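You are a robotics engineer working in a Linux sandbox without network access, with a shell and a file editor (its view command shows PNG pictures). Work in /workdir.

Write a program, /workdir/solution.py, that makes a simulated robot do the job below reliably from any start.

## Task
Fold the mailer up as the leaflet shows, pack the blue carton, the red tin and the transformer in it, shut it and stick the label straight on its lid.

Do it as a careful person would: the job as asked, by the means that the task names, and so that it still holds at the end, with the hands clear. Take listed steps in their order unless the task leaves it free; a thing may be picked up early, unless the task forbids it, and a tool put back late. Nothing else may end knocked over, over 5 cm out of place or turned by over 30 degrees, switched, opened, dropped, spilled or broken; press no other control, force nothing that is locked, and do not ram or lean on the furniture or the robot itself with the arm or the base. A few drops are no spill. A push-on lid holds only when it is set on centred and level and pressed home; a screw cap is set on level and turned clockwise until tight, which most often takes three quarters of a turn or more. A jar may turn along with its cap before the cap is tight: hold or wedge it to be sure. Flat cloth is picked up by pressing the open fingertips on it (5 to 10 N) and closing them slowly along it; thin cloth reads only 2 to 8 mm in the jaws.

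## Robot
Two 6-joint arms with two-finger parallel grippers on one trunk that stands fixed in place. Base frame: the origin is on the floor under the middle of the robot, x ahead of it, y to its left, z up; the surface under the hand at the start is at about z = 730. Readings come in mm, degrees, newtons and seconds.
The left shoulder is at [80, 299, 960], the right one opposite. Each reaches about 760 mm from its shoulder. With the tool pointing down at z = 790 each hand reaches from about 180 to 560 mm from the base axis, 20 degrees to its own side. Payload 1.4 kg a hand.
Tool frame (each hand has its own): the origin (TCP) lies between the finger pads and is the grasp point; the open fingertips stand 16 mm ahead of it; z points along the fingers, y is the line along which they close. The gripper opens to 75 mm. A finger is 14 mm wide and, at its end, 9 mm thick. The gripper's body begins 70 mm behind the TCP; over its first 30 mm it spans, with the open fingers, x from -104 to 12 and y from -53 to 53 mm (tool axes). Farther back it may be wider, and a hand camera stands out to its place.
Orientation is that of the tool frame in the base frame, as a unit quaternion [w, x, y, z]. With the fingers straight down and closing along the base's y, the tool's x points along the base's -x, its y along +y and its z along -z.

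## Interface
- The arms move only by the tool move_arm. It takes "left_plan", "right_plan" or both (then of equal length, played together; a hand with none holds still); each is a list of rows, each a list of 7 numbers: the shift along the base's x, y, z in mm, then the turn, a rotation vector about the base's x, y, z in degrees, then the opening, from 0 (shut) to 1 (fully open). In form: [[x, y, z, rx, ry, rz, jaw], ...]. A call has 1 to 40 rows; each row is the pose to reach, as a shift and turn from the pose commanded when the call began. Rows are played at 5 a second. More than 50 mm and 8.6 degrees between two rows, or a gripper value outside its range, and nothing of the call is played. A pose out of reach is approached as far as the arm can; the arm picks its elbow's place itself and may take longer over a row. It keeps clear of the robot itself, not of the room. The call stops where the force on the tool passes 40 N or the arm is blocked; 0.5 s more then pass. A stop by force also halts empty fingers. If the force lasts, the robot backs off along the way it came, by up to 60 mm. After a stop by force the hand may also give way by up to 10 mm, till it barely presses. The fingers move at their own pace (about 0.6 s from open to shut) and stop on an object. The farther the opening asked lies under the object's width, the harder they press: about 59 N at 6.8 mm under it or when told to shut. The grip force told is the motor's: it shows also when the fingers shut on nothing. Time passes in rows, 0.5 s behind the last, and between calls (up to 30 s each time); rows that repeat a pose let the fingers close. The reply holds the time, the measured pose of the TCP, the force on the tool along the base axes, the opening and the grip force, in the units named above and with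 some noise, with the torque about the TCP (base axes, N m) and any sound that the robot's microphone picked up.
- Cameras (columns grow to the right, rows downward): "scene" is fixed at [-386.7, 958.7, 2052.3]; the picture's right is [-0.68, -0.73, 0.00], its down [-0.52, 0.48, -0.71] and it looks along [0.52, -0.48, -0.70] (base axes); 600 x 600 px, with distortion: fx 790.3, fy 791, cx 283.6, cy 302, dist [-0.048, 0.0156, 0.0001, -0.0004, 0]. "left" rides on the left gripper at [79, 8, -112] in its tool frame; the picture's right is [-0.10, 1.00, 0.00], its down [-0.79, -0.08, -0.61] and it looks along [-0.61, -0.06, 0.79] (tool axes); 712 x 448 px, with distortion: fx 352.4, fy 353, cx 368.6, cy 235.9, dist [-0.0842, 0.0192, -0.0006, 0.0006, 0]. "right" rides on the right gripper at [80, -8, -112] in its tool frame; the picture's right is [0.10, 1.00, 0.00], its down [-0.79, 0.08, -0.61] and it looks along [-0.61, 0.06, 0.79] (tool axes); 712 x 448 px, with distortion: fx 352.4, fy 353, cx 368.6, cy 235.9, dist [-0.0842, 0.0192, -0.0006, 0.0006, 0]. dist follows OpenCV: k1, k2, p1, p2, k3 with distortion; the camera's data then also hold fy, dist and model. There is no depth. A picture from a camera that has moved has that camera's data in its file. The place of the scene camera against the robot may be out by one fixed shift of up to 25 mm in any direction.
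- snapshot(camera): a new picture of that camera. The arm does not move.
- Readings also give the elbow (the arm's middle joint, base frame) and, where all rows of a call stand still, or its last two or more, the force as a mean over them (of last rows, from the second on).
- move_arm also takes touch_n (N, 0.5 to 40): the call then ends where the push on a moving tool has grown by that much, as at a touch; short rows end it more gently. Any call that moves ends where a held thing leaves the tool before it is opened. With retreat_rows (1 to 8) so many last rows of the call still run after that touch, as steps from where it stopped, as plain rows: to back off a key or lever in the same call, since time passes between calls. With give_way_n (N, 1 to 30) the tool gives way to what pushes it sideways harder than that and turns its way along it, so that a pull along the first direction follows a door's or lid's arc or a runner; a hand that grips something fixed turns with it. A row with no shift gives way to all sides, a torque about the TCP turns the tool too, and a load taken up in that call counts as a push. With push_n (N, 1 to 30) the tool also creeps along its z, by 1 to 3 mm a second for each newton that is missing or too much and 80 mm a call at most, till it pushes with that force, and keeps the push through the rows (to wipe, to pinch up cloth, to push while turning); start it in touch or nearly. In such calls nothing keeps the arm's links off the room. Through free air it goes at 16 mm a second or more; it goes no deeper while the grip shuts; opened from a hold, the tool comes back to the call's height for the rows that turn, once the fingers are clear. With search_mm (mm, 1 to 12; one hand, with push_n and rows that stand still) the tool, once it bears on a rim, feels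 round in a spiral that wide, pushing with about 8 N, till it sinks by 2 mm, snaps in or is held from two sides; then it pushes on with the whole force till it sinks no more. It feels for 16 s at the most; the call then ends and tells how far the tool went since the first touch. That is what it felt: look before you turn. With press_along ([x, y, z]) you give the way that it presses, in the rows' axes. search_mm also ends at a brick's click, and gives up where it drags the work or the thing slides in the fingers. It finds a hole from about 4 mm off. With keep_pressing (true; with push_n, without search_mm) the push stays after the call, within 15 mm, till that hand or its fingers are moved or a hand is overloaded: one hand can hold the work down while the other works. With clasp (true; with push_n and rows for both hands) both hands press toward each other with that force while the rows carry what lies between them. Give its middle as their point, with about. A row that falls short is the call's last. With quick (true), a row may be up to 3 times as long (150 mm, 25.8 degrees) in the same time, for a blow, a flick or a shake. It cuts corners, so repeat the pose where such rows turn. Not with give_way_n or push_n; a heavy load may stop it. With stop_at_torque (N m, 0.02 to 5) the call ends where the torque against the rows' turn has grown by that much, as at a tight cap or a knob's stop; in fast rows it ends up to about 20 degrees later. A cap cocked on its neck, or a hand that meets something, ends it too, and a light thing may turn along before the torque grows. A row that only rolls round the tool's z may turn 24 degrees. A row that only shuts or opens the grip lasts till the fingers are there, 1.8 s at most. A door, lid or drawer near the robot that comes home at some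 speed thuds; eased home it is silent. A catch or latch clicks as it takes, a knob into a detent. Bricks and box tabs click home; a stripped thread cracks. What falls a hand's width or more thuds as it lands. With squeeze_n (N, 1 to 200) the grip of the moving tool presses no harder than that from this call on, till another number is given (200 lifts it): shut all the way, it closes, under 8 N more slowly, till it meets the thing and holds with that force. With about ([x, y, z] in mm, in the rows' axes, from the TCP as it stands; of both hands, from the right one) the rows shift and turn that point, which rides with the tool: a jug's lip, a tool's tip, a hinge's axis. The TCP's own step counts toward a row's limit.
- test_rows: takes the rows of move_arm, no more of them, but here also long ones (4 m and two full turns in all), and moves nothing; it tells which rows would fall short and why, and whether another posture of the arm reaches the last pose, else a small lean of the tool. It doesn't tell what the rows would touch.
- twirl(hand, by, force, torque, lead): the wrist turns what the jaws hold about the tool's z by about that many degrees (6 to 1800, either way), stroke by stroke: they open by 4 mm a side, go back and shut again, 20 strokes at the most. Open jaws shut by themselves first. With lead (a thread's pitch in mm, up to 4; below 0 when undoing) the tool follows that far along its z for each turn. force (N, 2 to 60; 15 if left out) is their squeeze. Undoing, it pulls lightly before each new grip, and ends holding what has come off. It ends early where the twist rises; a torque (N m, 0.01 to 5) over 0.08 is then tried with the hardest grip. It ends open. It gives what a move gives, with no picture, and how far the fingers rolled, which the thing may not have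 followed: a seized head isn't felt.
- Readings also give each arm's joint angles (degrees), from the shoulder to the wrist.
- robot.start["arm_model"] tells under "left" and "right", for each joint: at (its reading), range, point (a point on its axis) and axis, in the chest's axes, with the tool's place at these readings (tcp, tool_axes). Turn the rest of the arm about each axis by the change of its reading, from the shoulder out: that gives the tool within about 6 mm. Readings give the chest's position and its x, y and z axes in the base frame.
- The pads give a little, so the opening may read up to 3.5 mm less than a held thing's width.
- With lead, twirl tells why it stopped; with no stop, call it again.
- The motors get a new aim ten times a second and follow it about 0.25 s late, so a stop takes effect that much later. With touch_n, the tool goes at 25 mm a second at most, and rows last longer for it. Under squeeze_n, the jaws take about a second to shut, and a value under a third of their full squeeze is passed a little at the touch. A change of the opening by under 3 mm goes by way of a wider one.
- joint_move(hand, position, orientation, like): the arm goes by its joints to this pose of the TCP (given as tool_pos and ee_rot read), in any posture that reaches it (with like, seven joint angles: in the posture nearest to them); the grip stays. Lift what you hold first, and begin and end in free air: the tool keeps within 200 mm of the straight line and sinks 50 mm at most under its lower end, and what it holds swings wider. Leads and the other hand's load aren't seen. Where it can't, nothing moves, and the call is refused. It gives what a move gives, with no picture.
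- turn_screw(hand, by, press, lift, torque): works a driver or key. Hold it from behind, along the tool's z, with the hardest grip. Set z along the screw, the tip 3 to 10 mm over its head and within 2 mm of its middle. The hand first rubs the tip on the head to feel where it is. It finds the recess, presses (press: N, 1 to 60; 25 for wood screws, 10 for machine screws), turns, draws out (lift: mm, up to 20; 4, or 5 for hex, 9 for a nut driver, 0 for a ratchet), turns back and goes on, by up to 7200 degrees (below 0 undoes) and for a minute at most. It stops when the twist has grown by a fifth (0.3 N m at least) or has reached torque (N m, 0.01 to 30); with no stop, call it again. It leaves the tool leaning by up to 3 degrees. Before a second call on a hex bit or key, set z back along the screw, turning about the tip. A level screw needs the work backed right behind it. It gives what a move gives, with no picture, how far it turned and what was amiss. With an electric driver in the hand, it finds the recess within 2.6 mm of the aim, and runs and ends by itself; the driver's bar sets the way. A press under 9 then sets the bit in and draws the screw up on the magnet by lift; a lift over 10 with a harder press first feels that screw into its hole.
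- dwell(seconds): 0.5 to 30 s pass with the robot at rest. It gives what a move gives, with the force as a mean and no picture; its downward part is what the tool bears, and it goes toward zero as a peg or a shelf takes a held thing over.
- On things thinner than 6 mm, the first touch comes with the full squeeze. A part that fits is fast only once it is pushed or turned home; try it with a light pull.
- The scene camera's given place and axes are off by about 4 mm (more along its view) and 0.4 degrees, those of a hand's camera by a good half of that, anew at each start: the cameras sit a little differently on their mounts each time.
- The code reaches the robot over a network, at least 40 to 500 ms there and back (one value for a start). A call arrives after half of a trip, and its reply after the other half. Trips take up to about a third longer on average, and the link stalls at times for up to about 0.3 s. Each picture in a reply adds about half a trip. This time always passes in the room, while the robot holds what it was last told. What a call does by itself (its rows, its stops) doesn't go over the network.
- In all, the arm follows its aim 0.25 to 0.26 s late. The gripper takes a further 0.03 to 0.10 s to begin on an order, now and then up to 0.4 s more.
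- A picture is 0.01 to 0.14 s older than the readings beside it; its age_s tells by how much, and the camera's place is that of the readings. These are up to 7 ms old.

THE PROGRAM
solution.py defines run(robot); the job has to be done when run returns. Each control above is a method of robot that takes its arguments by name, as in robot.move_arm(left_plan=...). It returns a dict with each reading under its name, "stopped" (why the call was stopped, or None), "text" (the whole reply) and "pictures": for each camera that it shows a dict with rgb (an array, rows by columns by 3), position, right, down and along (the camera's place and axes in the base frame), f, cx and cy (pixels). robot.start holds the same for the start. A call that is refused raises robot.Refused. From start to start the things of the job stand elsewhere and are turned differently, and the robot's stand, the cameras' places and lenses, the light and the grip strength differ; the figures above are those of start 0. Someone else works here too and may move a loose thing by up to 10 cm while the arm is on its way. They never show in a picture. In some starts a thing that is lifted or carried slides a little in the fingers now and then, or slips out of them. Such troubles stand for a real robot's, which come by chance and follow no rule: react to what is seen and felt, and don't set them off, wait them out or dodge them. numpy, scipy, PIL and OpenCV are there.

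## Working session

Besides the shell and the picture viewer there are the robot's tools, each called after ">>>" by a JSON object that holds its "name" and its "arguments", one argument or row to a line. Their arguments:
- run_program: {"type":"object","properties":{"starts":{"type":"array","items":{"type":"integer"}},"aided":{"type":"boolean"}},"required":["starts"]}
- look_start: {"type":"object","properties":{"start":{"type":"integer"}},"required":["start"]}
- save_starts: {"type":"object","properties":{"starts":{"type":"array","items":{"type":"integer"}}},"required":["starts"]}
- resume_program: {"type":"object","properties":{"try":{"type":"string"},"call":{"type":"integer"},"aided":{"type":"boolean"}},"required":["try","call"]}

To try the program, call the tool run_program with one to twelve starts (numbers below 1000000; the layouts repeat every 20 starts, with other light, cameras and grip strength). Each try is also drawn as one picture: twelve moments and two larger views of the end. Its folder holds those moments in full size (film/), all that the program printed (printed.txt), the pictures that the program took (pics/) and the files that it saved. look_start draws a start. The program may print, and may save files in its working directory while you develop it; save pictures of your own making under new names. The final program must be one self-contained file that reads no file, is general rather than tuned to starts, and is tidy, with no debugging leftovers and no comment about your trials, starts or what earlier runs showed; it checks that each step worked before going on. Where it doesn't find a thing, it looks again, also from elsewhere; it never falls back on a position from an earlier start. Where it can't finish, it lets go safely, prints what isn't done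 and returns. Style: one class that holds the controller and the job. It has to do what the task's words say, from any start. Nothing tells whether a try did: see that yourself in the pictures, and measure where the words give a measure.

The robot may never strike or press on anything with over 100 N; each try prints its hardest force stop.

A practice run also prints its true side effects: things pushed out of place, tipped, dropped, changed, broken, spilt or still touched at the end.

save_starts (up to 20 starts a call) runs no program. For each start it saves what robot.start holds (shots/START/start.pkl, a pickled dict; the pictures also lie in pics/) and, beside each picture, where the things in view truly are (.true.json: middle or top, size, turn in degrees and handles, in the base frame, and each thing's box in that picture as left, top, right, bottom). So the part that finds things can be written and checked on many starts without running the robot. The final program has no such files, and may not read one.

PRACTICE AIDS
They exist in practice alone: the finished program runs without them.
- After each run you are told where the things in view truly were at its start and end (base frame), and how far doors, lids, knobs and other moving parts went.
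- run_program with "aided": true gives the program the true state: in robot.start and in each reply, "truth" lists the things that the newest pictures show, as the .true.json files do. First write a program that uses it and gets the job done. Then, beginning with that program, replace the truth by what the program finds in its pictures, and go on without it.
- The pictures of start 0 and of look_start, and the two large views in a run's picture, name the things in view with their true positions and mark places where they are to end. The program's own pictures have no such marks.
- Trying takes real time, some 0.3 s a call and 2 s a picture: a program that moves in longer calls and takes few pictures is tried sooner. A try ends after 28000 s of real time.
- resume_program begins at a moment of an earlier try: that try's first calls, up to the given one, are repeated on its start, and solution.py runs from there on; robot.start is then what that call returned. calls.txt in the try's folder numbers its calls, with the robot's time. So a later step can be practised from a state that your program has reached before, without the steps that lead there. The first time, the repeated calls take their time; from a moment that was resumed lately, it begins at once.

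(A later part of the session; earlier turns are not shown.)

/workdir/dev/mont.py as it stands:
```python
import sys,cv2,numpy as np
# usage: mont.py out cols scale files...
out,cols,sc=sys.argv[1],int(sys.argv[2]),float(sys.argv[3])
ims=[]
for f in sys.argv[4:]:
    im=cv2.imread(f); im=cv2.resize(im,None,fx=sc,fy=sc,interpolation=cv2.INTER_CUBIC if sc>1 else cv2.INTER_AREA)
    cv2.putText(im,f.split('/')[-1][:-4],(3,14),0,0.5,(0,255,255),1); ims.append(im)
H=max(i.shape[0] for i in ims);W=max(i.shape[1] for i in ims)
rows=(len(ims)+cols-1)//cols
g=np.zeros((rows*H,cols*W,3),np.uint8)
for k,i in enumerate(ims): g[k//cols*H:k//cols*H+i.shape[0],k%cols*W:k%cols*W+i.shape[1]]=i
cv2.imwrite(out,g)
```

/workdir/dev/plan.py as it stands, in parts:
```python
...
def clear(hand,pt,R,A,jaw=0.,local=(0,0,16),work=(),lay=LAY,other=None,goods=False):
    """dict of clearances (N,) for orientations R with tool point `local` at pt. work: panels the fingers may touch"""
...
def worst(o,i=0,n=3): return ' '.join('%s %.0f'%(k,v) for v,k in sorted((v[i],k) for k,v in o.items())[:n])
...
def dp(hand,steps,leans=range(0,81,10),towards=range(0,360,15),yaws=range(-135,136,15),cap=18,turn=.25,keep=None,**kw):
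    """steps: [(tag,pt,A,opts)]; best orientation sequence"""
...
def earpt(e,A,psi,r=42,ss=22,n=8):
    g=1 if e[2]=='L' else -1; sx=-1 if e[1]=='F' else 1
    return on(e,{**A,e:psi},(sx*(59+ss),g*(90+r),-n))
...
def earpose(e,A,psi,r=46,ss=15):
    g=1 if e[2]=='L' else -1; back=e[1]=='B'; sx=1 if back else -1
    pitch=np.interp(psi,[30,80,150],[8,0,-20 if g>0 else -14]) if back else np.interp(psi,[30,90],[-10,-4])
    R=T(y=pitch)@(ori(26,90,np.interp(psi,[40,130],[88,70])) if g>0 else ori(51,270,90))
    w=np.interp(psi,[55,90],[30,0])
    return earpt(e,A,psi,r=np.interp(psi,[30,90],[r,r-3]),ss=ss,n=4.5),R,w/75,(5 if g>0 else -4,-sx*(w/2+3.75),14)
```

```bash
cd /workdir; cat dev/devkit.py; cat dev/build.sh; cat dev/e18.py; cat dev/plan.py
```

```text
import pickle, os, sys, time
np.set_printoptions(precision=1, suppress=True, linewidth=170)
SHORT = {'mailer front wall':'F','mailer back wall':'B','mailer lid':'lid','mailer tuck flap':'flap','mailer left lid wing':'wL','mailer right lid wing':'wR',
 'mailer left front ear':'eFL','mailer right front ear':'eFR','mailer left back ear':'eBL','mailer right back ear':'eBR',
 'mailer left outer wall':'oL','mailer left wall top':'tL','mailer left inner wall':'iL','mailer right outer wall':'oR','mailer right wall top':'tR','mailer right inner wall':'iR'}
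class Count:
    def __init__(s, r): s.r = r; s.n = 0; s.start = r.start; s.Refused = r.Refused
    def __getattr__(s, k):
        f = getattr(s.r, k)
        def g(**kw):
            s.n += 1
            return f(**kw)
        return g
class Dev(Packer):
    def __init__(self, robot, path=None):
        if path: self.robot = Count(robot); self.state = robot.start; self.views = []; self.goal = dict.fromkeys(HANDS); self.load(path); self.robot.n = self.ncalls
        else: super().__init__(Count(robot))
    KEEP = ('error', 'command', 'jaw', 'box', 'model', 'chest')
    def save(self, name):
        self.state = self.robot.dwell(seconds=0.5); self.ncalls = self.robot.n
        pickle.dump(self.dump(), open(name + '.pkl', 'wb'))
        print('saved', name, 'call', self.ncalls, 'clock', self.state['clock'])
    def dump(self):
        return {**{k: v for k, v in self.__dict__.items() if k not in ('robot', 'state', 'views')}, 'goal': {h: g and tuple(g) for h, g in self.goal.items()}}
    def load(self, path):
        self.__dict__.update(pickle.load(open(path, 'rb'))); self.goal = {h: g and Waypoint(*g) for h, g in self.goal.items()}
    def play(self, rows, **o):
        ok = super().play(rows, **o)
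        extra = [l for l in self.state['text'].split('\n') if not l.startswith(('clock', 'left_', 'right_', 'chest', 'left joints', 'right joints'))]
        if extra and any(extra): print('   !', self.state['clock'], ' | '.join(extra).replace('hand out of reach, approached as far as the arm can','SHORT')[:200])
        if not ok and getattr(self,'strict',True) and 'touch_n' not in o: self.show('ABORT', hands=HANDS); raise RuntimeError('stop')
        return ok
    def truth(self, snap=None):
        r = self.robot.snapshot(camera=snap) if snap else self.state
        return {t['name']: t for t in r.get('truth', [])}
    def show(self, tag='', snap=None, hands=()):
        T = self.truth(snap); s = '%s #%d' % (tag, self.robot.n)
        if 'mailer' in T:
            m = (*np.array(T['mailer']['centre']).astype(int).tolist(), T['mailer']['yaw'] + 90, T['mailer']['tilt'])
            if m != getattr(self, 'lastm', None): s += ' M(%d,%d,%d) y%g t%g' % m
            self.lastm = m
        s += ' ' + ' '.join('%s=%.3g' % (v, T[k]['now']) for k, v in SHORT.items() if k in T and abs(T[k]['now'] - self.__dict__.setdefault('lasta', {}).get(k, 0)) >= 0.7)
        self.lasta.update({k: T[k]['now'] for k in SHORT if k in T and abs(T[k]['now'] - self.lasta.get(k, 0)) >= 0.7})
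        for h in hands:
            a = self.aim(h); loc = lambda p: (p - self.placed([0, 0, 0])) @ self.turn(z=self.box[2])
            s += ' %s err%s F%s' % (h[0], err(self,h), np.array(self.state[h + '_wrist_force']))
        print(s)
        self.ncalls = self.robot.n
        if not snap: pickle.dump(self.dump(), open('s%d.pkl' % self.ncalls, 'wb'))

def finish():
    sys.stdout.flush()
    if isinstance(sys.stdout, Tee): sys.stdout = sys.__stdout__
class Tee:
    def __init__(s): s.f = open('log.txt', 'w')
    def write(s, t): s.f.write(t); s.f.flush()
    def flush(s): pass
def run(robot):
    import traceback
    old = sys.stdout; sys.stdout = Tee()
    t0 = time.time()
    try: main(robot)
    except Exception: print('\n'.join(l for l in traceback.format_exc().split('\n') if '~~' not in l and '^^' not in l)[-700:])
    print('real %.0f s' % (time.time() - t0)); sys.stdout = old

c=lambda a:np.cos(np.radians(a)); s=lambda a:np.sin(np.radians(a))
def W(d,p,R,jaw=0.,local=(0,0,16),f=(0,0,0)):
    R=d.turn(z=d.box[2])@R
    return d.placed(p)-R@np.array(local,float),R,jaw,d.turn(z=d.box[2])@np.array(f,float)
Z=np.array([0,0,1.])
def ori(lean,toward,yaw): return Packer.turn(-lean*s(toward),lean*c(toward),0)@Packer.turn(z=yaw)@DOWN
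def LOC(d,h,L=(0,0,16)):
    p,R=d.pose(h); return (p+R@np.array(L,float)-d.placed([0,0,0]))@d.turn(z=d.box[2])
def mv(d,h,path,**k): return d.move(**{h:path},**k)
def hold(d,h,xy,R,depth=3):
    mv(d,h,[W(d,[*xy,70],R)]); d.settle(h,W(d,[*xy,12],R)); mv(d,h,[W(d,[*xy,-depth],R)],step=3,hold=1)
def board(d,h,xy,R,J,L):
    d.settle(h,W(d,[*xy,6],R,J,L)); mv(d,h,[W(d,[*xy,-2.5],R,J,L)],step=2,hold=1)
    return LOC(d,h,L)[2]

from scipy.spatial.transform import Slerp
def mixR(keys,a):
    xs=sorted(keys); return Slerp(xs,Rotation.from_matrix([keys[x] for x in xs]))(np.clip(a,xs[0],xs[-1])).as_matrix()

sys.path.insert(0,'/workdir/dev')
from plan import frames,on,PAN
def ear_lift(d,h,x,top=45):
    fwd=10 if x>0 else -14
    g=SIDE[h]; R=d.turn(x=-2*g)@d.turn(y=-fwd)@DOWN; L=(7*np.sign(fwd),-7.5*g,16)
    P=lambda y,z: W(d,[x,g*y,z],R,0,L)
    mv(d,h,[P(150,70)]); z0=board(d,h,(x,g*150),R,0,L)
    mv(d,h,[P(150,z0-.5),P(137,z0-.5)],step=3,hold=1); d.show('z0=%.1f push %s'%(z0,LOC(d,h,L)))
    mv(d,h,[P(90+56*c(a)-9,z0+56*s(a)-min(4,a/8)) for a in np.arange(3,top+1,3)]); d.show('ear up')
    mv(d,h,[P(158,56*s(top)-4),P(160,70)]); d.show('released')
    return z0
def pinch(d,ear,A,rho,jaw,u=36,v=36,n=0):
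    g=1 if ear[2]=='L' else -1; sx=-1 if ear[1]=='F' else 1
    R,t=frames(A)[ear]; G=R@np.array([sx*(59+u),g*(90+v),1.3+n])+t
    z=-R@np.array([sx*s(rho),g*c(rho),0]); y=-R[:,2]*g
    return W(d,G,np.array([np.cross(y,z),y,z]).T,jaw,(0,0,8))
def hold(d,h,xy,R,force=26,z=2.6,over=80):
    L=min(((x,y,16) for x in(-6,7) for y in(-7.5,7.5)),key=lambda p:(R@p)[2])
    P=lambda z:W(d,[*xy,z],R,0,L)
    mv(d,h,[P(over),P(z+20)]); mv(d,h,[P(z+5)],step=8,hold=1); f0=d.state[h+'_wrist_force'][2]
    depth=3
    for _ in range(4):
        mv(d,h,[P(z-depth)],step=3,hold=1); f=d.state[h+'_wrist_force'][2]
        if f>force-4: break
        depth+=min(4,(force-f)/4.5)
    print('hold depth %.1f f %.1f f0 %.1f'%(depth,f,f0))
def lag(d,h):
    return d.aim(h)[0]-d.pose(h)[0]
def track(d,h,fn,angles,chunk=3,cap=18,tag='',gain=1.,**k):
    off=np.zeros(3)
    for i in range(0,len(angles),chunk):
        part=angles[i:i+chunk]
        mv(d,h,[(p+off,R,J) for p,R,J,_ in map(fn,part)],**k); d.show('%s %d'%(tag,part[-1]),hands=[h])
        off=gain*lag(d,h); off*=min(1,cap/np.linalg.norm(off))
def nudge(d,h,v):
    p,R=d.aim(h); mv(d,h,[(p+d.turn(z=d.box[2])@np.array(v,float),R,d.jaw[h])])
def ear_pinch(d,h,e,rho,angles):
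    w=e[1]; g=SIDE[h]; sx=-1 if w=='F' else 1
    ear_lift(d,h,80*sx,54)
    A={e:50}; J=36/75; r0=rho(0)
    R=d.turn(z=-d.box[2])@pinch(d,e,A,r0,J)[1]; L=(0,18*g,16)
    x=sx*(95-8*s(r0))
    P=lambda y,z: W(d,[x,g*y,z],R,J,L)
    mv(d,h,[P(156,50)]); d.settle(h,P(154,11),tries=1)
    mv(d,h,[P(139,11),P(132,14),pinch(d,e,A,r0,J,n=15),pinch(d,e,A,r0,.2,n=5)],step=6); d.show('lifted')
    mv(d,h,[pinch(d,e,A,r0,0)],hold=4,squeeze_n=18); d.show('pinched w%.1f g%.0f'%(d.state[h+'_width'],d.state[h+'_grasp_force']),hands=[h])
    track(d,h,lambda a:pinch(d,e,{w:a,e:50},rho(a),0),angles,tag=w)
    d.state=d.robot.dwell(seconds=2); d.show('dwelt w%.1f g%.0f'%(d.state[h+'_width'],d.state[h+'_grasp_force']),hands=HANDS)
    a=angles[-1]*.5
    mv(d,h,[pinch(d,e,{w:a+8,e:50},rho(a),0),pinch(d,e,{w:a,e:45},rho(a),.3),pinch(d,e,{w:a,e:45},rho(a),.4,u=36+40*s(rho(a)),v=76)],step=10); d.show('away',hands=HANDS)
def hold(d,h,xy,R,force=28,z=2.6,over=80,side=(0,0)):
    L=min(((x,y,16) for x in(-6,7) for y in(-7.5,7.5)),key=lambda p:(R@p)[2])
    P=lambda z:W(d,[*xy,z],R,0,L)
    mv(d,h,[P(over),P(z+20),P(z+12),P(z+6)],hold=1)
    mv(d,h,[P(z-4)],step=3,hold=1); press(d,h,force,side)
def press(d,h,force=28,side=(0,0)):
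    for _ in range(5):
        miss=np.array([-side[0],-side[1],force])-d.state[h+'_wrist_force']
        if abs(miss[2])<3.5 and np.abs(miss[:2]).max()<2.5: break
        p,R=d.aim(h); mv(d,h,[(p-np.clip(miss/[.8,.8,4],-8,8)*[1,1,1].__mul__(1),R,0)],step=3,hold=1)
        print('  press lag',lag(d,h),d.state[h+'_wrist_force'])
def logk(d,h):
    q=d.joints(h); qc=d.solve(h,*d.command[h],q)[0]; p,r,pts,ax=d.chain(h,q)
    f=np.array(d.state[h+'_wrist_force']); m=np.array(d.state[h+'_moment'])
    tau=np.cross(ax,(p-pts)/1000)@f+ax@m
    open('k.txt','a').write(' '.join('%.5f'%v for v in np.r_[h=='left',qc-q,tau])+'\n')
_play=Dev.play
def play2(self,rows,**o):
    ok=_play(self,rows,**o)
    if ok:
        for h in rows[0]: logk(self,h)
    return ok
Dev.play=play2

def hold(d,h,xy,R,force=26,z=2.6,over=80,side=(0,0)):
    L=min(((x,y,16) for x in(-6,7) for y in(-7.5,7.5)),key=lambda p:(R@p)[2])
    P=lambda z,f=(0,0,0):W(d,[*xy,z],R,0,L,f)
    mv(d,h,[P(over),P(z+20),P(z+12),P(z+5),P(z+2),P(z-1),P(z-2,(0,0,-6)),P(z-2-force*.15,(*side,-force))],hold=1)
    print('  hold',LOC(d,h,L),d.state[h+'_wrist_force'])
def err(d,h):
    g=d.goal[h]; p,R=d.pose(h)
    return (g.pos+16*g.rot[:,2]-p-16*R[:,2])@d.turn(z=d.box[2]) if g else np.zeros(3)
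LONG={v:k for k,v in SHORT.items()}
def ang(d,k): return d.lasta.get(LONG[k],0)
from plan import earpt,rollpose,ROLL
def sync(d,cam='left'):
    T=d.truth(cam); m=T['mailer']; d.box=np.array([*m['centre'][:2],m['yaw']+90.]); d.goal=dict.fromkeys(HANDS)
    d.lasta.update({k:T[k]['now'] for k in SHORT if k in T})
def AA(d): return {v:d.lasta.get(k,0) for k,v in SHORT.items()}
def fold_ear(d,h,e,top=160):
    A={'F':ang(d,'F'),'B':ang(d,'B')}; g=SIDE[h]; back=e[1]=='B'
    K={('right',0):{0:ori(52,270,90),160:ori(52,270,90)},('right',1):{10:ori(56,266,85),70:ori(52,252,85)},
       ('left',0):{0:ori(28,90,75),160:ori(28,90,75)},('left',1):{40:ori(28,90,75),130:ori(32,130,70)}}[h,back]
    def P(psi,k=1,r=42,up=0):
        Rf=frames({**A,e:psi})[e][0]
        return W(d,earpt(e,A,psi,r=r)+[0,0,up],mixR(K,psi),0,(0,0,12),k*np.interp(psi,[0,30,160],[0,1.2,3.3])*Rf[:,2])
    mv(d,h,[P(-12,0,90,70),P(-12,0,80),P(-12,0,44)]); d.show('at',hands=[h])
    for part in ((0,15,30,45,60,75,90),range(100,top+1,12)):
        mv(d,h,[P(a) for a in part],hold=1); d.show('%s %d'%(e,part[-1]),hands=[h])
    mv(d,h,[P(140,.5),P(120,.2),P(100,0),P(80,0),P(60,0),P(40,0,50,10)]); d.show('rel',hands=[h])
def roll(d,h):
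    g=SIDE[h]
    def P(o,phi,k=1,gap=0,jaw=None):
        fwd=np.interp(o+phi,[0,120],[16,22 if g>0 else 18]); p,R,J,L,A=rollpose(g,o,phi,fwd=fwd,gap=gap)
        tot=o+phi; n=frames(A)['iL' if g>0 else 'iR'][0][:,2]
        f=np.array([0,-g*np.interp(tot,[0,40,90,140],[5,4,2,0]),0])+n*np.interp(tot,[60,120,150,175],[0,2,2,0])
        return W(d,p-[0,0,np.interp(tot,[0,30,70,110],[2,5,6,0])],R,J if jaw is None else jaw,L,f*k)
    R=d.turn(y=-16)@d.turn(x=-2*g)@DOWN; L=(7,-7.5*g,16)
    S=lambda y,z,f=0:W(d,[0,g*y,z],R,0,L,(0,-g*f,0))
    mv(d,h,[S(200,110),S(222,60)]); z0=board(d,h,(0,222*g),R,0,L)
    mv(d,h,[S(222,z0-1),S(215,z0-1,5),S(215,z0-1,5)]+[S(93+122.6*c(a),z0+122.6*s(a)-a/8,5) for a in (2,5,10,16)],step=10); d.show('first',hands=[h])
    mv(d,h,[S(214,15,3),S(220,4),S(223,2),S(223,z0-2.5)],hold=1); d.show('down')
    mv(d,h,[S(221,z0-1),S(215,z0-1,5)]+[S(93+122.6*c(a),z0+122.6*s(a)-1.5,5) for a in (2,5,10)],step=10)
    for part in (ROLL[2:5],ROLL[5:7],ROLL[7:9],ROLL[9:11],ROLL[11:13],ROLL[13:15]):
        mv(d,h,[P(*q) for q in part],step=12); d.show('%s'%(part[-1],),hands=[h])
        if part[-1][1] in (90,): d.look('scene'); d.look('left' if g<0 else 'right')
    mv(d,h,[P(90,180),P(90,180,jaw=0)],hold=4); d.show('squeezed w%.1f'%d.state[h+'_width'],hands=[h])
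    p,R,J,f=P(90,180,jaw=.45); mv(d,h,[(p,R,J),(p,R,J),(p-90*R[:,2],R,J)]); d.show('off')
def hold(d,h,xy,R,force=22,z=2.6,over=80):
    L=min(((x,y,16) for x in(-6,7) for y in(-7.5,7.5)),key=lambda p:(R@p)[2])
    P=lambda z,f=0:W(d,[*xy,z],R,0,L,(0,0,-f))
    mv(d,h,[P(over),P(z+20),P(z+12),P(z+5),P(z+2),P(z-1),P(z-2,force*.7)],hold=1); depth=2
    for _ in range(4):
        f=d.state[h+'_wrist_force'][2]; print('  hold',LOC(d,h,L),d.state[h+'_wrist_force'])
        if f>force-4: break
        depth+=(force-f)/5; mv(d,h,[P(z-depth,force*.7)],step=2,hold=1)
from plan import earpose
def fold_ear(d,h,e,top=160):
    A={'F':ang(d,'F'),'B':ang(d,'B')}; g=SIDE[h]
    def P(psi,k=1,r=46,up=0,jaw=None):
        Rf=frames({**A,e:psi})[e][0]; p,R,J,L=earpose(e,A,psi,r)
        return W(d,p+[0,0,up],R,J if jaw is None else jaw,L,k*np.interp(psi,[0,20,160],[0,1.5,2.5])*Rf[:,2])
    mv(d,h,[P(-8,0,90,70),P(-8,0,80),P(-10,0)]); d.show('at',hands=[h])
    for part in ((0,10,20),(32,45),(60,75,90),range(100,top+1,12)):
        mv(d,h,[P(a) for a in part],hold=1); d.show('%s %d'%(e,part[-1]),hands=[h])
        if ang(d,e)<part[-1]-35: d.look('left'); d.look('right'); d.look('scene'); raise RuntimeError('jam')
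    mv(d,h,[P(140,.5),P(120,.2),P(100,0),P(80,0,jaw=0),P(60,0,jaw=0),P(40,0,50,10,jaw=0)]); d.show('rel',hands=[h])
#!/bin/bash
cd /workdir; cat dev/core.py dev/devkit.py $1 > solution.py; python3 -m py_compile solution.py
def main(robot):
    d = Dev(robot,'/workdir/runs/041_start9/s77.pkl'); sync(d); print(d.box,AA(d))
    hold(d,'left',(0,45),ori(20,120,70),over=130); d.show('held',hands=['left'])
    for e in ('eFR','eBR'): fold_ear(d,'right',e)
    d.look('left'); d.look('right')
    roll(d,'right'); d.look('left'); d.look('right')
"""vectorised clearance planner. everything in the mailer frame (z above the board)."""
import numpy as np,cv2
from scipy.spatial.transform import Rotation as Ro
np.set_printoptions(precision=1,suppress=True,linewidth=170)
def T(x=0.,y=0.,z=0.): return Ro.from_rotvec([x,y,z],degrees=True).as_matrix()
DOWN=np.diag([-1.,1,-1]); c=lambda a:np.cos(np.radians(a)); s=lambda a:np.sin(np.radians(a))
U=lambda v:v/np.linalg.norm(v,axis=-1,keepdims=True)
LAY=[(316,52),(322,166),(378,175),(425,60)]
def ori(lean,toward,yaw):
    """top of the tool leans by `lean` toward compass direction `toward` (0=+x, 90=+y); yaw about own axis"""
    return T(-lean*s(toward),lean*c(toward),0)@T(z=yaw)@DOWN
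def tool_spheres(jaw):
    S=[];L=[]
    for sg in(-1,1):
        y=sg*37.5*jaw
        for z,x0,th in((12.2,-7,7.5),(5,-13,8),(-3,-21,10),(-13,-31,13),(-25,-43,16),(-38,-55,19),(-52,-85,23)):
            r=th/2
            for x in np.linspace(x0+r,7-r,int((7-x0)/th)+1): S.append((x,y+sg*r,z,r)); L.append(('tip' if z>0 else 'fin')+'-+'[sg>0])
    for x in np.linspace(-91,-1,6):
        for y in np.linspace(-40,40,5): S.append((x,y,-80,15)); L.append('body')
    for x in(-99,7):
        for y in(-48,48):
            for z in(-75,-95): S.append((x,y,z,6)); L.append('body')
    for z in(-110,-130,-151,-171): S.append((-44,0,z,33)); L.append('wrist')
    S+= [(88,0,-127,19),(60,0,-115,8),(35,0,-105,8),(10,0,-100,10)]; L+=['cam']*4
    return np.array(S),L
def arm(hand,M,pos,R,jaw):
    """pos (N,3) TCP in the mailer frame, R (N,3,3). returns spheres (N,K,4), labels, joint margin (N), joints"""
    base=np.array([60-M[0],(300 if hand=='left' else -300)-M[1],219.])
    W=pos+R@np.array([-44,0,-166.]); t=R[:,:,2]
    r=W-base; r[:,2]=0; r=U(r); n=np.cross([0,0,1.],r); Z=np.array([0,0,1.])
    l=U(t-np.sum(t*n,1,keepdims=True)*n); u=np.cross(l,n)
    j6=90+np.degrees(np.arcsin(np.clip(np.sum(t*n,1),-1,1)))
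    J5=W-74*l; Sh=base+20*r; d=J5-Sh; a=np.sum(d*r,1); b=d[:,2]; D=np.hypot(a,b)
    ce=(D**2-264**2-252.2**2)/(2*264*252.2); el=np.arccos(np.clip(ce,-1,1))
    j2=np.arctan2(a,b)-np.arctan2(252.2*np.sin(el),264+252.2*np.cos(el))
    E=Sh+264*(np.sin(j2)[:,None]*r+np.cos(j2)[:,None]*Z)
    j5=(np.degrees(np.arctan2(np.sum(l*r,1),l[:,2])-j2-el)-13.76+180)%360-180
    j7=np.degrees(np.arctan2(np.sum(np.cross(-R[:,:,0],u)*t,1),np.sum(-R[:,:,0]*u,1)))
    j4=np.degrees(el)+13.76
    marg=np.min([88-abs(j5),88-abs(j6-90),118-abs(j7),j4-35,175-j4],0)
    S,L=tool_spheres(jaw); out=[np.concatenate([pos[:,None]+np.einsum('nij,kj->nki',R,S[:,:3]),np.broadcast_to(S[None,:,3:],(len(pos),len(S),1))],2)]; L=list(L)
    def add(a,b,rad,k,name):
        w=np.linspace(0,1,k)[None,:,None]; P=a[:,None]*(1-w)+b[:,None]*w
        out.append(np.concatenate([P,np.full(P.shape[:2]+(1,),rad)],2)); L.extend([name]*k)
    add(W+45*u,W+80*u,31,3,'motor'); add(W+60*u,J5+10*u,28,3,'link4'); add(J5-12*n,J5+12*n,34,2,'j5'); add(J5,E,30,8,'fore')
    return np.concatenate(out,1),np.array(L),marg,np.stack([np.degrees(j2),j4,j5,j6,j7],1)
def boxd(S,lo,hi):
    q=np.maximum(np.array(lo)-S[...,:3],S[...,:3]-np.array(hi))
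    return np.linalg.norm(np.maximum(q,0),axis=-1)+np.minimum(q.max(-1),0)-S[...,3]
def rect(x0,x1,y0,y1): return [(x0,y0),(x1,y0),(x1,y1),(x0,y1)]
PAN={'floor':(None,None,None,rect(-59,59,-93,93)),'F':('floor',(-59,0),(0,1,0),rect(-117.5,-59,-90,90)),'B':('floor',(59,0),(0,-1,0),rect(59,117.5,-90,90)),
 'lid':('B',(117.5,0),(0,-1,0),rect(117.5,232,-82,82)),'flap':('lid',(232,0),(0,-1,0),[(232,-78),(270,-78),(284,-62),(284,62),(270,78),(232,78)])}
for k,g in(('L',1),('R',-1)):
    m=lambda P,sx=1:[(sx*x,g*y) for x,y in P]; ear=[(62,90),(115.5,90),(113.5,120),(99.5,146),(62,146)]
    PAN['eF'+k]=('F',(0,90*g),(g,0,0),m(ear,-1)); PAN['eB'+k]=('B',(0,90*g),(g,0,0),m(ear))
    PAN['w'+k]=('lid',(0,82*g),(g,0,0),m([(119,82),(226,82),(208,132),(168,132),(137,113),(122,94)]))
    PAN['o'+k]=('floor',(0,93*g),(g,0,0),m(rect(-60.5,60.5,93,151.5))); PAN['t'+k]=('o'+k,(0,151.5*g),(g,0,0),m(rect(-57,57,151.5,158.5))); PAN['i'+k]=('t'+k,(0,158.5*g),(g,0,0),m(rect(-55,55,158.5,216)))
def frames(A):
    F={}
    for k,(par,piv,ax,_) in PAN.items():
        if par is None: F[k]=(np.eye(3),np.zeros(3)); continue
        R=T(*(np.array(ax)*A.get(k,0))); p=np.array([*piv,1.3]); R0,t0=F[par]; F[k]=(R0@R,R0@(p-R@p)+t0)
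    if 'root' in A:
        R0,t0=F[A['root']]; F={k:(R0.T@R,R0.T@(t-t0)) for k,(R,t) in F.items()}
    return F
def on(k,A,p): R,t=frames(A)[k]; return R@np.array(p,float)+t
def paneld(S,k,fr,side=None):
    R,t=fr[k]; P=(S[...,:3]-t)@R; V=np.array(PAN[k][3],float); E=np.roll(V,-1,0)-V
    N=U(E[:,::-1]*[1,-1]); N*=np.sign(np.sum((V-V.mean(0))*N,1))[:,None]
    d=(P[...,:2]@N.T-np.sum(V*N,1)).max(-1); z=abs(P[...,2]-1.3)-1.3
    if side is not None: z=np.where((side!=0)&(z<25),side*(P[...,2]-1.3)-1.3,z)
    return np.hypot(np.maximum(d,0),np.maximum(z,0))+np.minimum(np.maximum(d,z),0)-S[...,3]
def clear(hand,pt,R,A,jaw=0.,local=(0,0,16),work=(),lay=LAY,other=None,goods=False):
    """dict of clearances (N,) for orientations R with tool point `local` at pt. work: panels the fingers may touch"""
    R=np.asarray(R).reshape(-1,3,3); pos=np.array(pt,float)-R@np.array(local,float); fr=frames(A); out={}
    def put(k,v): out[k]=np.minimum(out.get(k,999),v)
    for i,M in enumerate(lay):
        S,L,m,J=arm(hand,M,pos,R,jaw); put('joint',m*1.5)
        tip=np.char.startswith(L,'tip'); fin=np.char.startswith(L,'fin')
        sel=np.ones(len(L),bool) if i==0 else np.isin(L,['motor','link4','j5','fore'])
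        put('shelf',boxd(S,[-500,-900,49],[165-M[0],900,134]).min(1)+5)
        put('feeder',np.minimum(boxd(S[:,sel],[146,-335,0],[266,-215,75]),boxd(S[:,sel],[123,-310,73],[213,-240,77])).min(1))
        put('leaflet',((300-S[:,sel,0])*c(35)+(S[:,sel,2]+11)*s(35)-S[:,sel,3]).min(1))
        put('board',(S[...,2]-S[...,3])[:,~tip&~fin].min(1)); put('boardf',(S[...,2]-S[...,3])[:,fin].min(1)+8)
        if goods and i==0: put('goods',np.minimum(boxd(S,[-5,232,0],[320,400,23]),boxd(S,[95,160,0],[320,400,23])).min(1)+8)
        for k in PAN:
            if i==0:
                mine=(tip|fin)&(np.char.endswith(L,'-+'[int(local[1]>0)]) if jaw>.2 else True)
                d=paneld(S,k,fr,mine*work[k] if k in work else None)
                d=d+np.where(tip,14 if k in work or abs(fr[k][0][2,2])>.999 else 6,np.where(fin,7,0))
            else: d=paneld(S[:,sel],k,fr)
            put(k,d.min(1))
        if other is not None:
            oh,op,oR,oj=other; B=arm(oh,M,np.array([op],float)-oR@[0,0,16.],oR[None],oj)[0][0]
            d2=(S[...,:3]**2).sum(-1)[...,None]+(B[:,:3]**2).sum(-1)-2*S[...,:3]@B[:,:3].T
            put('arm',(np.sqrt(np.maximum(d2,0))-S[...,3:]-B[:,3]).min((1,2))-10)
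    return out
def worst(o,i=0,n=3): return ' '.join('%s %.0f'%(k,v) for v,k in sorted((v[i],k) for k,v in o.items())[:n])
def search(hand,path,leans=range(0,66,10),towards=range(0,360,20),yaws=range(-140,141,20),top=6,keep=None,**kw):
    G=[(a,b,y) for a in leans for b in (towards if a else [0]) for y in yaws]
    if keep: G=[g for g in G if keep(ori(*g))]
    R=np.array([ori(*g) for g in G]); tot={}
    for st in path:
        k2=dict(kw); k2.update(st[2] if len(st)>2 else {})
        for k,v in clear(hand,st[0],R,st[1],**k2).items(): tot[k]=np.minimum(tot.get(k,999),v)
    sc=np.min(list(tot.values()),0)
    for i in np.argsort(-sc)[:top]: print('  ',G[i],worst(tot,i))
if __name__=='__main__':
    import sys; sys.path.insert(0,'/workdir/dev')
    from geo import Packer,Fake,Q
    p=Packer(Fake(9))
    for h,g in(('left',(40,100,-30)),('right',(30,250,60))):
        R=ori(*g); pos=np.array([10,20,30.])
        print(arm(h,(324,65),pos[None],R[None],0)[3],np.degrees(Q(p,h,pos+[324,65,741],R)))

from scipy.spatial.transform import Slerp
def mixR(keys,a):
    xs=sorted(keys); return Slerp(xs,Ro.from_matrix([ori(*keys[x]) for x in xs]))(np.clip(a,xs[0],xs[-1])).as_matrix()
def dp(hand,steps,leans=range(0,81,10),towards=range(0,360,15),yaws=range(-135,136,15),cap=18,turn=.25,keep=None,**kw):
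    """steps: [(tag,pt,A,opts)]; best orientation sequence"""
    G=[(a,b,y) for a in leans for b in (towards if a else [0]) for y in yaws]
    if keep: G=[g for g in G if keep(g)]
    R=np.array([ori(*g) for g in G]); Q=Ro.from_matrix(R).as_quat(); cand=[]
    for st in steps:
        k2=dict(kw); k2.update(st[3] if len(st)>3 else {})
        o=clear(hand,st[1],R,st[2],**k2); sc=np.min(list(o.values()),0); i=np.argsort(-sc)[:400]
        cand.append((i,np.maximum(cap-sc[i],0)**2/8,o))
    cost=cand[0][1]; back=[]
    for (i0,_,_),(i1,c1,_) in zip(cand,cand[1:]):
        ang=np.degrees(2*np.arccos(np.clip(abs(Q[i0]@Q[i1].T),0,1))); tot=cost[:,None]+turn*ang+.004*ang**2
        back.append(tot.argmin(0)); cost=tot.min(0)+c1
    j=[cost.argmin()]
    for b in back[::-1]: j.append(b[j[-1]])
    for st,(i,_,o),k in zip(steps,cand,j[::-1]): print('  ',st[0],G[i[k]],worst(o,i[k]))
def earpt(e,A,psi,r=42,ss=22,n=8):
    g=1 if e[2]=='L' else -1; sx=-1 if e[1]=='F' else 1
    return on(e,{**A,e:psi},(sx*(59+ss),g*(90+r),-n))
def rollpose(g,o,phi,fwd=16,x0=0,u=None,gap=0):
    """pose of the rolling hand: returns point, R, jaw, local, angles"""
    k='L' if g>0 else 'R'; A={'o'+k:o,'t'+k:phi/2,'i'+k:phi/2}; tot=o+phi
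    u=np.interp(tot,[90,135,240,270],[57,47,45,38]) if u is None else u
    lam=np.interp(tot,[0,45,115,165,200,240,270],[2,15,30,35,17,5,0])
    R=T(y=-fwd)@T(x=-g*lam)@DOWN
    tip=on('i'+k,A,(x0,g*(158.5+u),-4.5))
    w=np.interp(tot,[110,150],[0,1])*np.clip(((94.3+gap-g*tip[1])-3.75*c(lam)+np.interp(tot,[150,175],[12,0]))/c(lam),0,75)
    return tip,R,w/75,(0,-g*(w/2+3.75),12),A
ROLL=[(3,2),(8,5),(16,10),(28,18),(42,26),(56,35),(70,45),(78,55),(84,65),(88,75),(90,90),(90,110),(90,130),(90,150),(90,165),(90,180)]
def earpose(e,A,psi,r=46,ss=15):
    g=1 if e[2]=='L' else -1; back=e[1]=='B'; sx=1 if back else -1
    pitch=np.interp(psi,[30,80,150],[8,0,-20 if g>0 else -14]) if back else np.interp(psi,[30,90],[-10,-4])
    R=T(y=pitch)@(ori(26,90,np.interp(psi,[40,130],[88,70])) if g>0 else ori(51,270,90))
    w=np.interp(psi,[55,90],[30,0])
    return earpt(e,A,psi,r=np.interp(psi,[30,90],[r,r-3]),ss=ss,n=4.5),R,w/75,(5 if g>0 else -4,-sx*(w/2+3.75),14)
```

View /workdir/start0/pics/000_scene.png

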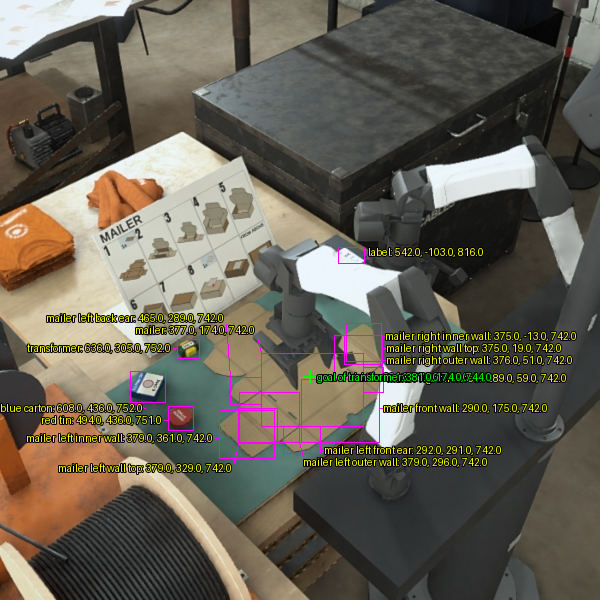

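```bash
cd /workdir; ls runs | tail -5; ls runs/044_start9 runs/044_start9/pics | head -60; cat runs/044_start9/log.txt; cat dev/last.sh dev/pics.sh; cat dev/e15.py dev/e16.py dev/e17.py
```

```text
040_start9
041_start9
042_start9
043_start9
044_start9
runs/044_start9:
calls.txt
film
film.png
k.txt
log.txt
pics
printed.txt
s101.pkl
s102.pkl
s103.pkl
s104.pkl
s107.pkl
s108.pkl
s109.pkl
s110.pkl
s79.pkl
s80.pkl
s81.pkl
s82.pkl
s83.pkl
s84.pkl
s85.pkl
s86.pkl
s87.pkl
s88.pkl
s89.pkl
s90.pkl
s91.pkl
s98.pkl
s99.pkl
solution.py

runs/044_start9/pics:
105_scene.json
105_scene.png
106_left.json
106_left.png
122_left.json
122_left.png
123_right.json
123_right.png
137_scene.json
137_scene.png
138_left.json
138_left.png
143_left.json
143_left.png
144_right.json
144_right.png
[333.  58.   3.] {'F': 77.8, 'B': 72.9, 'lid': 1.5, 'flap': 0, 'wL': 0.6, 'wR': 0.7, 'eFL': -0.1, 'eFR': -1.2, 'eBL': -1.2, 'eBR': 0.8, 'oL': 0.6, 'tL': 1.0, 'iL': 0.0, 'oR': 0.4, 'tR': -0.0, 'iR': -0.0}
  hold [-0.3 47.8 -0.7] [-3.3, 4.6, 22.1]
held #79 M(333,58,742) y3 t0  l err[ 0.3 -2.8  1.4] F[-3.3  4.6 22.1]
at #80 M(333,57,742) y3 t0  r err[ 0.3  0.3 -1.2] F[-1.3 -1.1  1.9]
eFR 20 #81 F=79.9 eFR=17 r err[-0.3  0.1  0.1] F[-3.2 -0.2  1.7]
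eFR 45 #82 F=86.4 eFR=43.8 r err[0.4 0.7 0.3] F[-3.2 -1.7  0.3]
eFR 90 #83 F=81.9 eFR=106 r err[ 0.7 -2.  -1.6] F[-1.1 -2.4  2. ]
eFR 160 #84 F=70.6 eFR=172 r err[ 5.9 -0.4  0.2] F[ 1.8 -0.5  1.5]
rel #85 eFR=89.8 r err[ 0.8 -0.1  1.2] F[ 2.5 -0.2 -1.8]
at #86  r err[-0.2  6.2 -0.6] F[ -0.4 -10.2   5.2]
eBR 20 #87 M(333,57,743) y3 t0 B=81.1 eBR=20.3 r err[-1.2  3.9  1.1] F[ 3.6 -9.1 -0.5]
eBR 45 #88 M(334,57,742) y3 t0 B=79.1 eBR=58 r err[3.4 1.3 1.3] F[ 3.5 -3.8 -1.7]
eBR 90 #89 B=83.5 eBR=95.6 r err[5.8 0.4 1.9] F[-0.7 -2.7 -0.7]
eBR 160 #90 B=74.4 wR=116 eBR=164 r err[-5.4  3.  -1.7] F[-1.6 -4.   2.1]
rel #91 B=73.5 eBR=83.9 r err[-0.6  0.5 -0.7] F[-1.6 -0.1  0.5]
first #98 oR=7.5 tR=7.6 iR=7 r err[ 1.4 -2.3  0.5] F[ 0.6 -5.  -1.1]
down #99 lid=-0.1 oR=-0 tR=0.8 iR=0.9
(42, 26) #101 oR=25.5 tR=41.2 iR=13.4 r err[-5.5 -1.7 -0.6] F[ 0.8 -1.8 -2. ]
(70, 45) #102 wR=58.3 oR=11.5 r err[ 0.4 -1.4 -0.9] F[-0.6 -1.5  0.5]
(84, 65) #103 tR=16.5 r err[2.  1.2 0.4] F[-0.3  0.1  1.4]
(90, 90) #104  r err[ 0.5 -0.9 -2.3] F[-1.6 -1.   1.9]
(90, 130) #107 B=77.5 wR=70.6 eBR=87.5 r err[-1.7 -4.3 -7.3] F[-6.3 -3.3 17. ]
(90, 165) #108 B=79.6 wR=89.1 eBR=96.2 r err[ -3.6 -10.1 -10.2] F[-8.1 -1.6 21.1]
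squeezed w0.0 #109 F=68.5 B=81.6 eFR=88.4 eBR=97.3 iR=-0.6 r err[ -1.4  -4.6 -10. ] F[-7.6 -2.2 24.7]
off #110 F=66.9 B=73.1 wR=58.3 eFR=72.4 eBR=72.8
real 114 s
#!/bin/bash
cd /workdir; n=$(ls runs | tail -1 | cut -d_ -f1); for d in runs/${n}_*; do echo "== $d"; cut -c1-${1:-220} $d/log.txt; done
#!/bin/bash
# montage of the last k pictures of the last run
cd /workdir; d=runs/$(ls runs | tail -1); python3 dev/mont.py pics/m.png ${2:-2} ${3:-0.8} $(ls $d/pics/*.png | tail -${1:-4})
def main(robot):
    d = Dev(robot,'/workdir/runs/012_start9/cal.pkl')
    h='right'
    hold(d,'left',(95,70),ori(40,70,-95)); d.look('left'); d.show('held',hands=['left'])
    y=25; R=d.turn(y=-4)@ori(28,270,90); L=(7,37.5,16); H=7
    P=lambda x,z,f=0,fz=0:W(d,[x,y,z],R,1,L,(f,0,fz))
    mv(d,h,[P(-110,100),P(-121,40)]); z0=board(d,h,(-121,y),R,1,L); d.show('z0 %.1f'%z0,hands=[h])
    K={25:R,60:ori(42,235,80)}
    A=lambda b:{'root':'B','B':b,'F':b/4}
    def Q(b,k=1,sink=0):
        return W(d,on('F',A(b),(-117.5+sink,y,0))+[1,0,z0-2],mixR(K,b),1,L,(k*np.interp(b,[20,45,65],[H,5,2]),0,0))
    mv(d,h,[P(-121,z0-1),P(-116,z0-1,H),P(-116,z0-1,H)]+[Q(b) for b in (2,5,10,16)],step=10); d.show('first',hands=[h])
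    mv(d,h,[Q(8),P(-119,4),P(-123,2),P(-123,z0-2.5)],hold=1); d.show('down',hands=[h])
    mv(d,h,[P(-121,z0-1),P(-116,z0-1,H),Q(2)],step=10)
    for part in ((5,10,16,24),(32,40,48),(56,64),(70,76,82)):
        mv(d,h,[Q(b,1,max(0,b-62)) for b in part]); d.show('b %d'%part[-1],hands=HANDS)
        if ang(d,'B')<part[-1]/3: d.look('scene'); return
    d.state=d.robot.dwell(seconds=5); d.show('held',hands=HANDS); d.look('scene');d.look(h)
    mv(d,h,[Q(b,.3,20) for b in (70,60,50)]); d.show('back',hands=HANDS)
    d.look(h); d.look('scene')
def main(robot):
    d = Dev(robot,'/workdir/runs/038_start9/s57.pkl')
    h='right'; y=25
    def G(b,f,jaw,depth=20,out=0):
        p=on('F',{'root':'B','B':b,'F':f},(-117.5+depth-out*.7,y-out*.7,0))
        return W(d,p,d.turn(y=b+f-90)@ori(52,270,90),jaw,(0,max(1.3,37.5*jaw),16))
    mv(d,h,[G(52,3,1),G(52,3,.6),G(52,3,.25)]); mv(d,h,[G(52,3,0)],hold=3); d.show('pinched w%.1f'%d.state[h+'_width'],hands=[h])
    p,R=d.pose('left'); mv(d,'left',[(p,R,0),(p-30*R[:,2],R,0),(p-100*R[:,2]+[0,40,40],R,0)]); d.show('off',hands=[h])
    for part in (((45,12),(35,28),(25,45),(15,63),(6,80),(0,90)),((0,100),(0,112),(0,124),(0,135))):
        mv(d,h,[G(b,f,0) for b,f in part]); d.show('%s'%(part[-1],),hands=[h])
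    d.state=d.robot.dwell(seconds=8); d.show('held',hands=[h]); d.look('scene')
    mv(d,h,[G(0,f,0) for f in (124,112,100,90,84)]+[G(0,82,.1),G(0,80,.2),G(0,80,.2),G(0,80,.2,out=50),G(0,85,.2,out=110)]); d.show('released',hands=[h])
    mv(d,h,[d.park_pose(h)]); d.show('F',snap='scene')
    h='left'
    def E(B,a,jaw,out=0,ss=36,dx=0):
        p=on('eBL',{'B':B},(59+ss,108+out,1.3))
        return W(d,p+[dx,0,0],d.turn(y=90-a)@ori(32,90,90),jaw,(0,0,16))
    mv(d,h,[(E(40,80,1,60)[0]+[0,0,50],*E(40,80,1,60)[1:]),E(45,72,.8,60),E(45,72,.8,0)],hold=1); d.show('straddle',hands=[h]); d.look(h); d.look('scene')
    mv(d,h,[E(45,72,.5),E(45,72,.3),E(50,72,.2),E(56,72,.14),E(62,72,.1),E(68,72,.06),E(72,72,0)],hold=3); d.show('pinched w%.1f'%d.state[h+'_width'],hands=[h])
    for part in ((80,90,100),(110,120,130)):
        mv(d,h,[E(a,a,0) for a in part]); d.show('%s'%(part[-1],),hands=[h])
    d.state=d.robot.dwell(seconds=8); d.show('held',hands=[h]); d.look('scene')
    mv(d,h,[E(a,a,0) for a in (120,110,100,90,80)]+[E(78,78,.2),E(78,78,.4),E(78,78,.4,70)]); d.show('released',hands=[h])
    mv(d,h,[d.park_pose(h)]); d.show('B',snap='scene'); d.show('end')
def main(robot):
    d = Dev(robot,'/workdir/runs/040_start9/s65.pkl')
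    mv(d,'right',[d.park_pose('right')]); h='left'
    def E(B,a,jaw,out=0,ss=36,dx=0):
        p=on('eBL',{'B':B},(59+ss,108+out,1.3))
        return W(d,p+[dx,0,0],d.turn(y=90-a)@ori(32,90,90),jaw,(0,0,16))
    mv(d,h,[(E(40,80,1,60)[0]+[0,0,50],*E(40,80,1,60)[1:]),E(45,72,.8,60),E(45,72,.8,0)],hold=1); d.show('straddle',hands=[h]); d.look(h); d.look('scene')
    mv(d,h,[E(45,72,.5),E(45,72,.3),E(50,72,.2),E(56,72,.14),E(62,72,.1),E(68,72,.06),E(72,72,0)],hold=3); d.show('pinched w%.1f'%d.state[h+'_width'],hands=[h])
    for part in ((80,90,100),(110,120,130)):
        mv(d,h,[E(a,a,0) for a in part]); d.show('%s'%(part[-1],),hands=[h])
    d.state=d.robot.dwell(seconds=8); d.show('held',hands=[h]); d.look('scene')
    mv(d,h,[E(a,a,0) for a in (120,110,100,90,80)]+[E(78,78,.2),E(78,78,.4),E(78,78,.4,70)]); d.show('released',hands=[h])
    mv(d,h,[d.park_pose(h)]); d.show('B',snap='scene'); d.show('end')
```

```bash
cd /workdir; python3 dev/mont.py pics/m.png 2 0.9 runs/044_start9/pics/122_left.png runs/044_start9/pics/123_right.png runs/044_start9/pics/143_left.png runs/044_start9/pics/144_right.png; cat dev/mont.py
```

```text
import sys,cv2,numpy as np
# usage: mont.py out cols scale files...
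out,cols,sc=sys.argv[1],int(sys.argv[2]),float(sys.argv[3])
ims=[]
for f in sys.argv[4:]:
    im=cv2.imread(f); im=cv2.resize(im,None,fx=sc,fy=sc,interpolation=cv2.INTER_CUBIC if sc>1 else cv2.INTER_AREA)
    cv2.putText(im,f.split('/')[-1][:-4],(3,14),0,0.5,(0,255,255),1); ims.append(im)
H=max(i.shape[0] for i in ims);W=max(i.shape[1] for i in ims)
rows=(len(ims)+cols-1)//cols
g=np.zeros((rows*H,cols*W,3),np.uint8)
for k,i in enumerate(ims): g[k//cols*H:k//cols*H+i.shape[0],k%cols*W:k%cols*W+i.shape[1]]=i
cv2.imwrite(out,g)
```

View /workdir/pics/m.png

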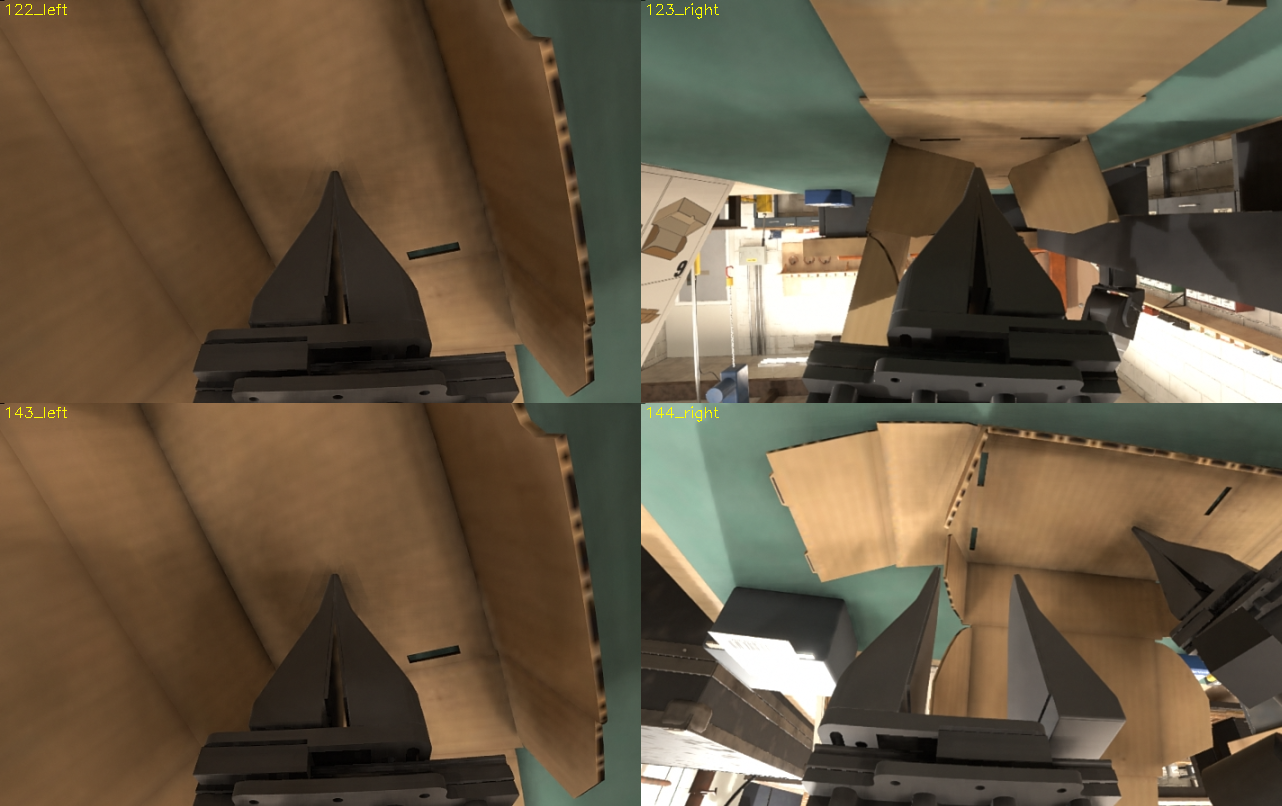

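```bash
cd /workdir; cat > dev/p9.py <<'E'
from plan import *
for B in (73,83,90):
  print('B',B)
  for psi in (-10,0,20,45,60,75,90,110,130,160):
    A={'F':75,'B':B,'eFR':90}
    p,R,J,L=earpose('eBR',A,psi)
    print(psi,worst(clear('right',p,R,{**A,'eBR':psi},J,L,work={'eBR':-1}),0,4))
E
cd dev; python3 p9.py
```

```text
B 73
-10 eBR 4 wR 6 feeder 12 board 12
0 eBR 5 wR 7 board 15 feeder 15
20 wR 7 eBR 7 board 19 oR 22
45 eBR 9 wR 18 board 24 oR 27
60 eBR 10 board 25 wR 26 oR 29
75 eBR 11 eFR 23 board 26 wR 27
90 eBR 12 wR 24 eFR 25 board 26
110 eBR 14 eFR 24 wR 25 board 26
130 eBR 16 wR 21 board 24 eFR 24
160 wR 4 eBR 14 iR 16 board 18
B 83
-10 wR 6 eBR 6 feeder 12 board 15
0 eBR 8 wR 9 board 16 feeder 17
20 wR 6 eBR 10 board 18 oR 21
45 wR -2 eBR 11 board 20 oR 23
60 wR 5 eBR 11 board 20 oR 24
75 wR 7 eBR 12 board 20 eFR 21
90 wR 7 eBR 12 board 20 eFR 20
110 wR 10 eBR 13 eFR 19 board 19
130 wR 7 eBR 14 board 18 eFR 19
160 wR -5 lid 8 iR 13 eBR 13
B 90
-10 wR 6 eBR 8 feeder 13 board 17
0 wR 8 eBR 10 board 17 feeder 18
20 wR 8 eBR 12 board 17 oR 19
45 wR -2 eBR 13 board 16 oR 19
60 wR -10 eBR 13 board 15 oR 19
75 wR -7 eBR 12 board 15 oR 19
90 wR -6 eBR 12 board 14 eFR 17
110 wR -1 lid 7 eBR 12 board 14
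130 wR -1 lid 7 eBR 12 board 14
160 wR -14 lid -4 flap 8 iR 11
```

```bash
cd /workdir; cat > dev/p9.py <<'E'
from plan import *
import sys
e=sys.argv[1]; h='right' if e[2]=='R' else 'left'; w=e[1]
steps=[]
for psi,B in ((0,80),(30,86),(60,88),(90,88),(120,84),(155,80)):
    A={'F':78,'B':76,'eF'+e[2]:90}; A[w]=B; A[e]=psi
    steps.append((psi,earpt(e,A,psi,r=46,ss=15,n=9),A))
dp(h,steps,leans=range(10,61,10),local=(0,0,12),work={e:-1},cap=22,turn=.12)
E
cd dev; for e in eBR eBL; do echo $e; time python3 p9.py $e; done
```

```text
eBR
   0 (40, 285, 45) wR 5 eBR 6 feeder 7
   30 (50, 285, 45) wR 13 eBR 14 feeder 14
   60 (60, 255, 30) board 14 eBR 16 wR 18
   90 (60, 240, 15) board 15 eBR 16 eFR 18
   120 (60, 240, 15) eFR 10 wR 13 eBR 17
   155 (40, 195, 0) eBR 11 shelf 15 wR 17
eBL
   0 (40, 75, 30) eBL 8 board 8 joint 9
   30 (40, 90, 30) eBL 13 wL 18 board 19
   60 (40, 105, 45) eBL 15 board 20 oL 20
   90 (40, 120, 60) eBL 15 eFL 18 board 20
   120 (40, 120, 60) eFL 12 eBL 16 wL 19
   155 (40, 195, 45) eFL 14 F 14 eBL 15
real	0m8.529s
user	0m7.921s
sys	0m0.872s

real	0m9.086s
user	0m8.516s
sys	0m0.828s
```

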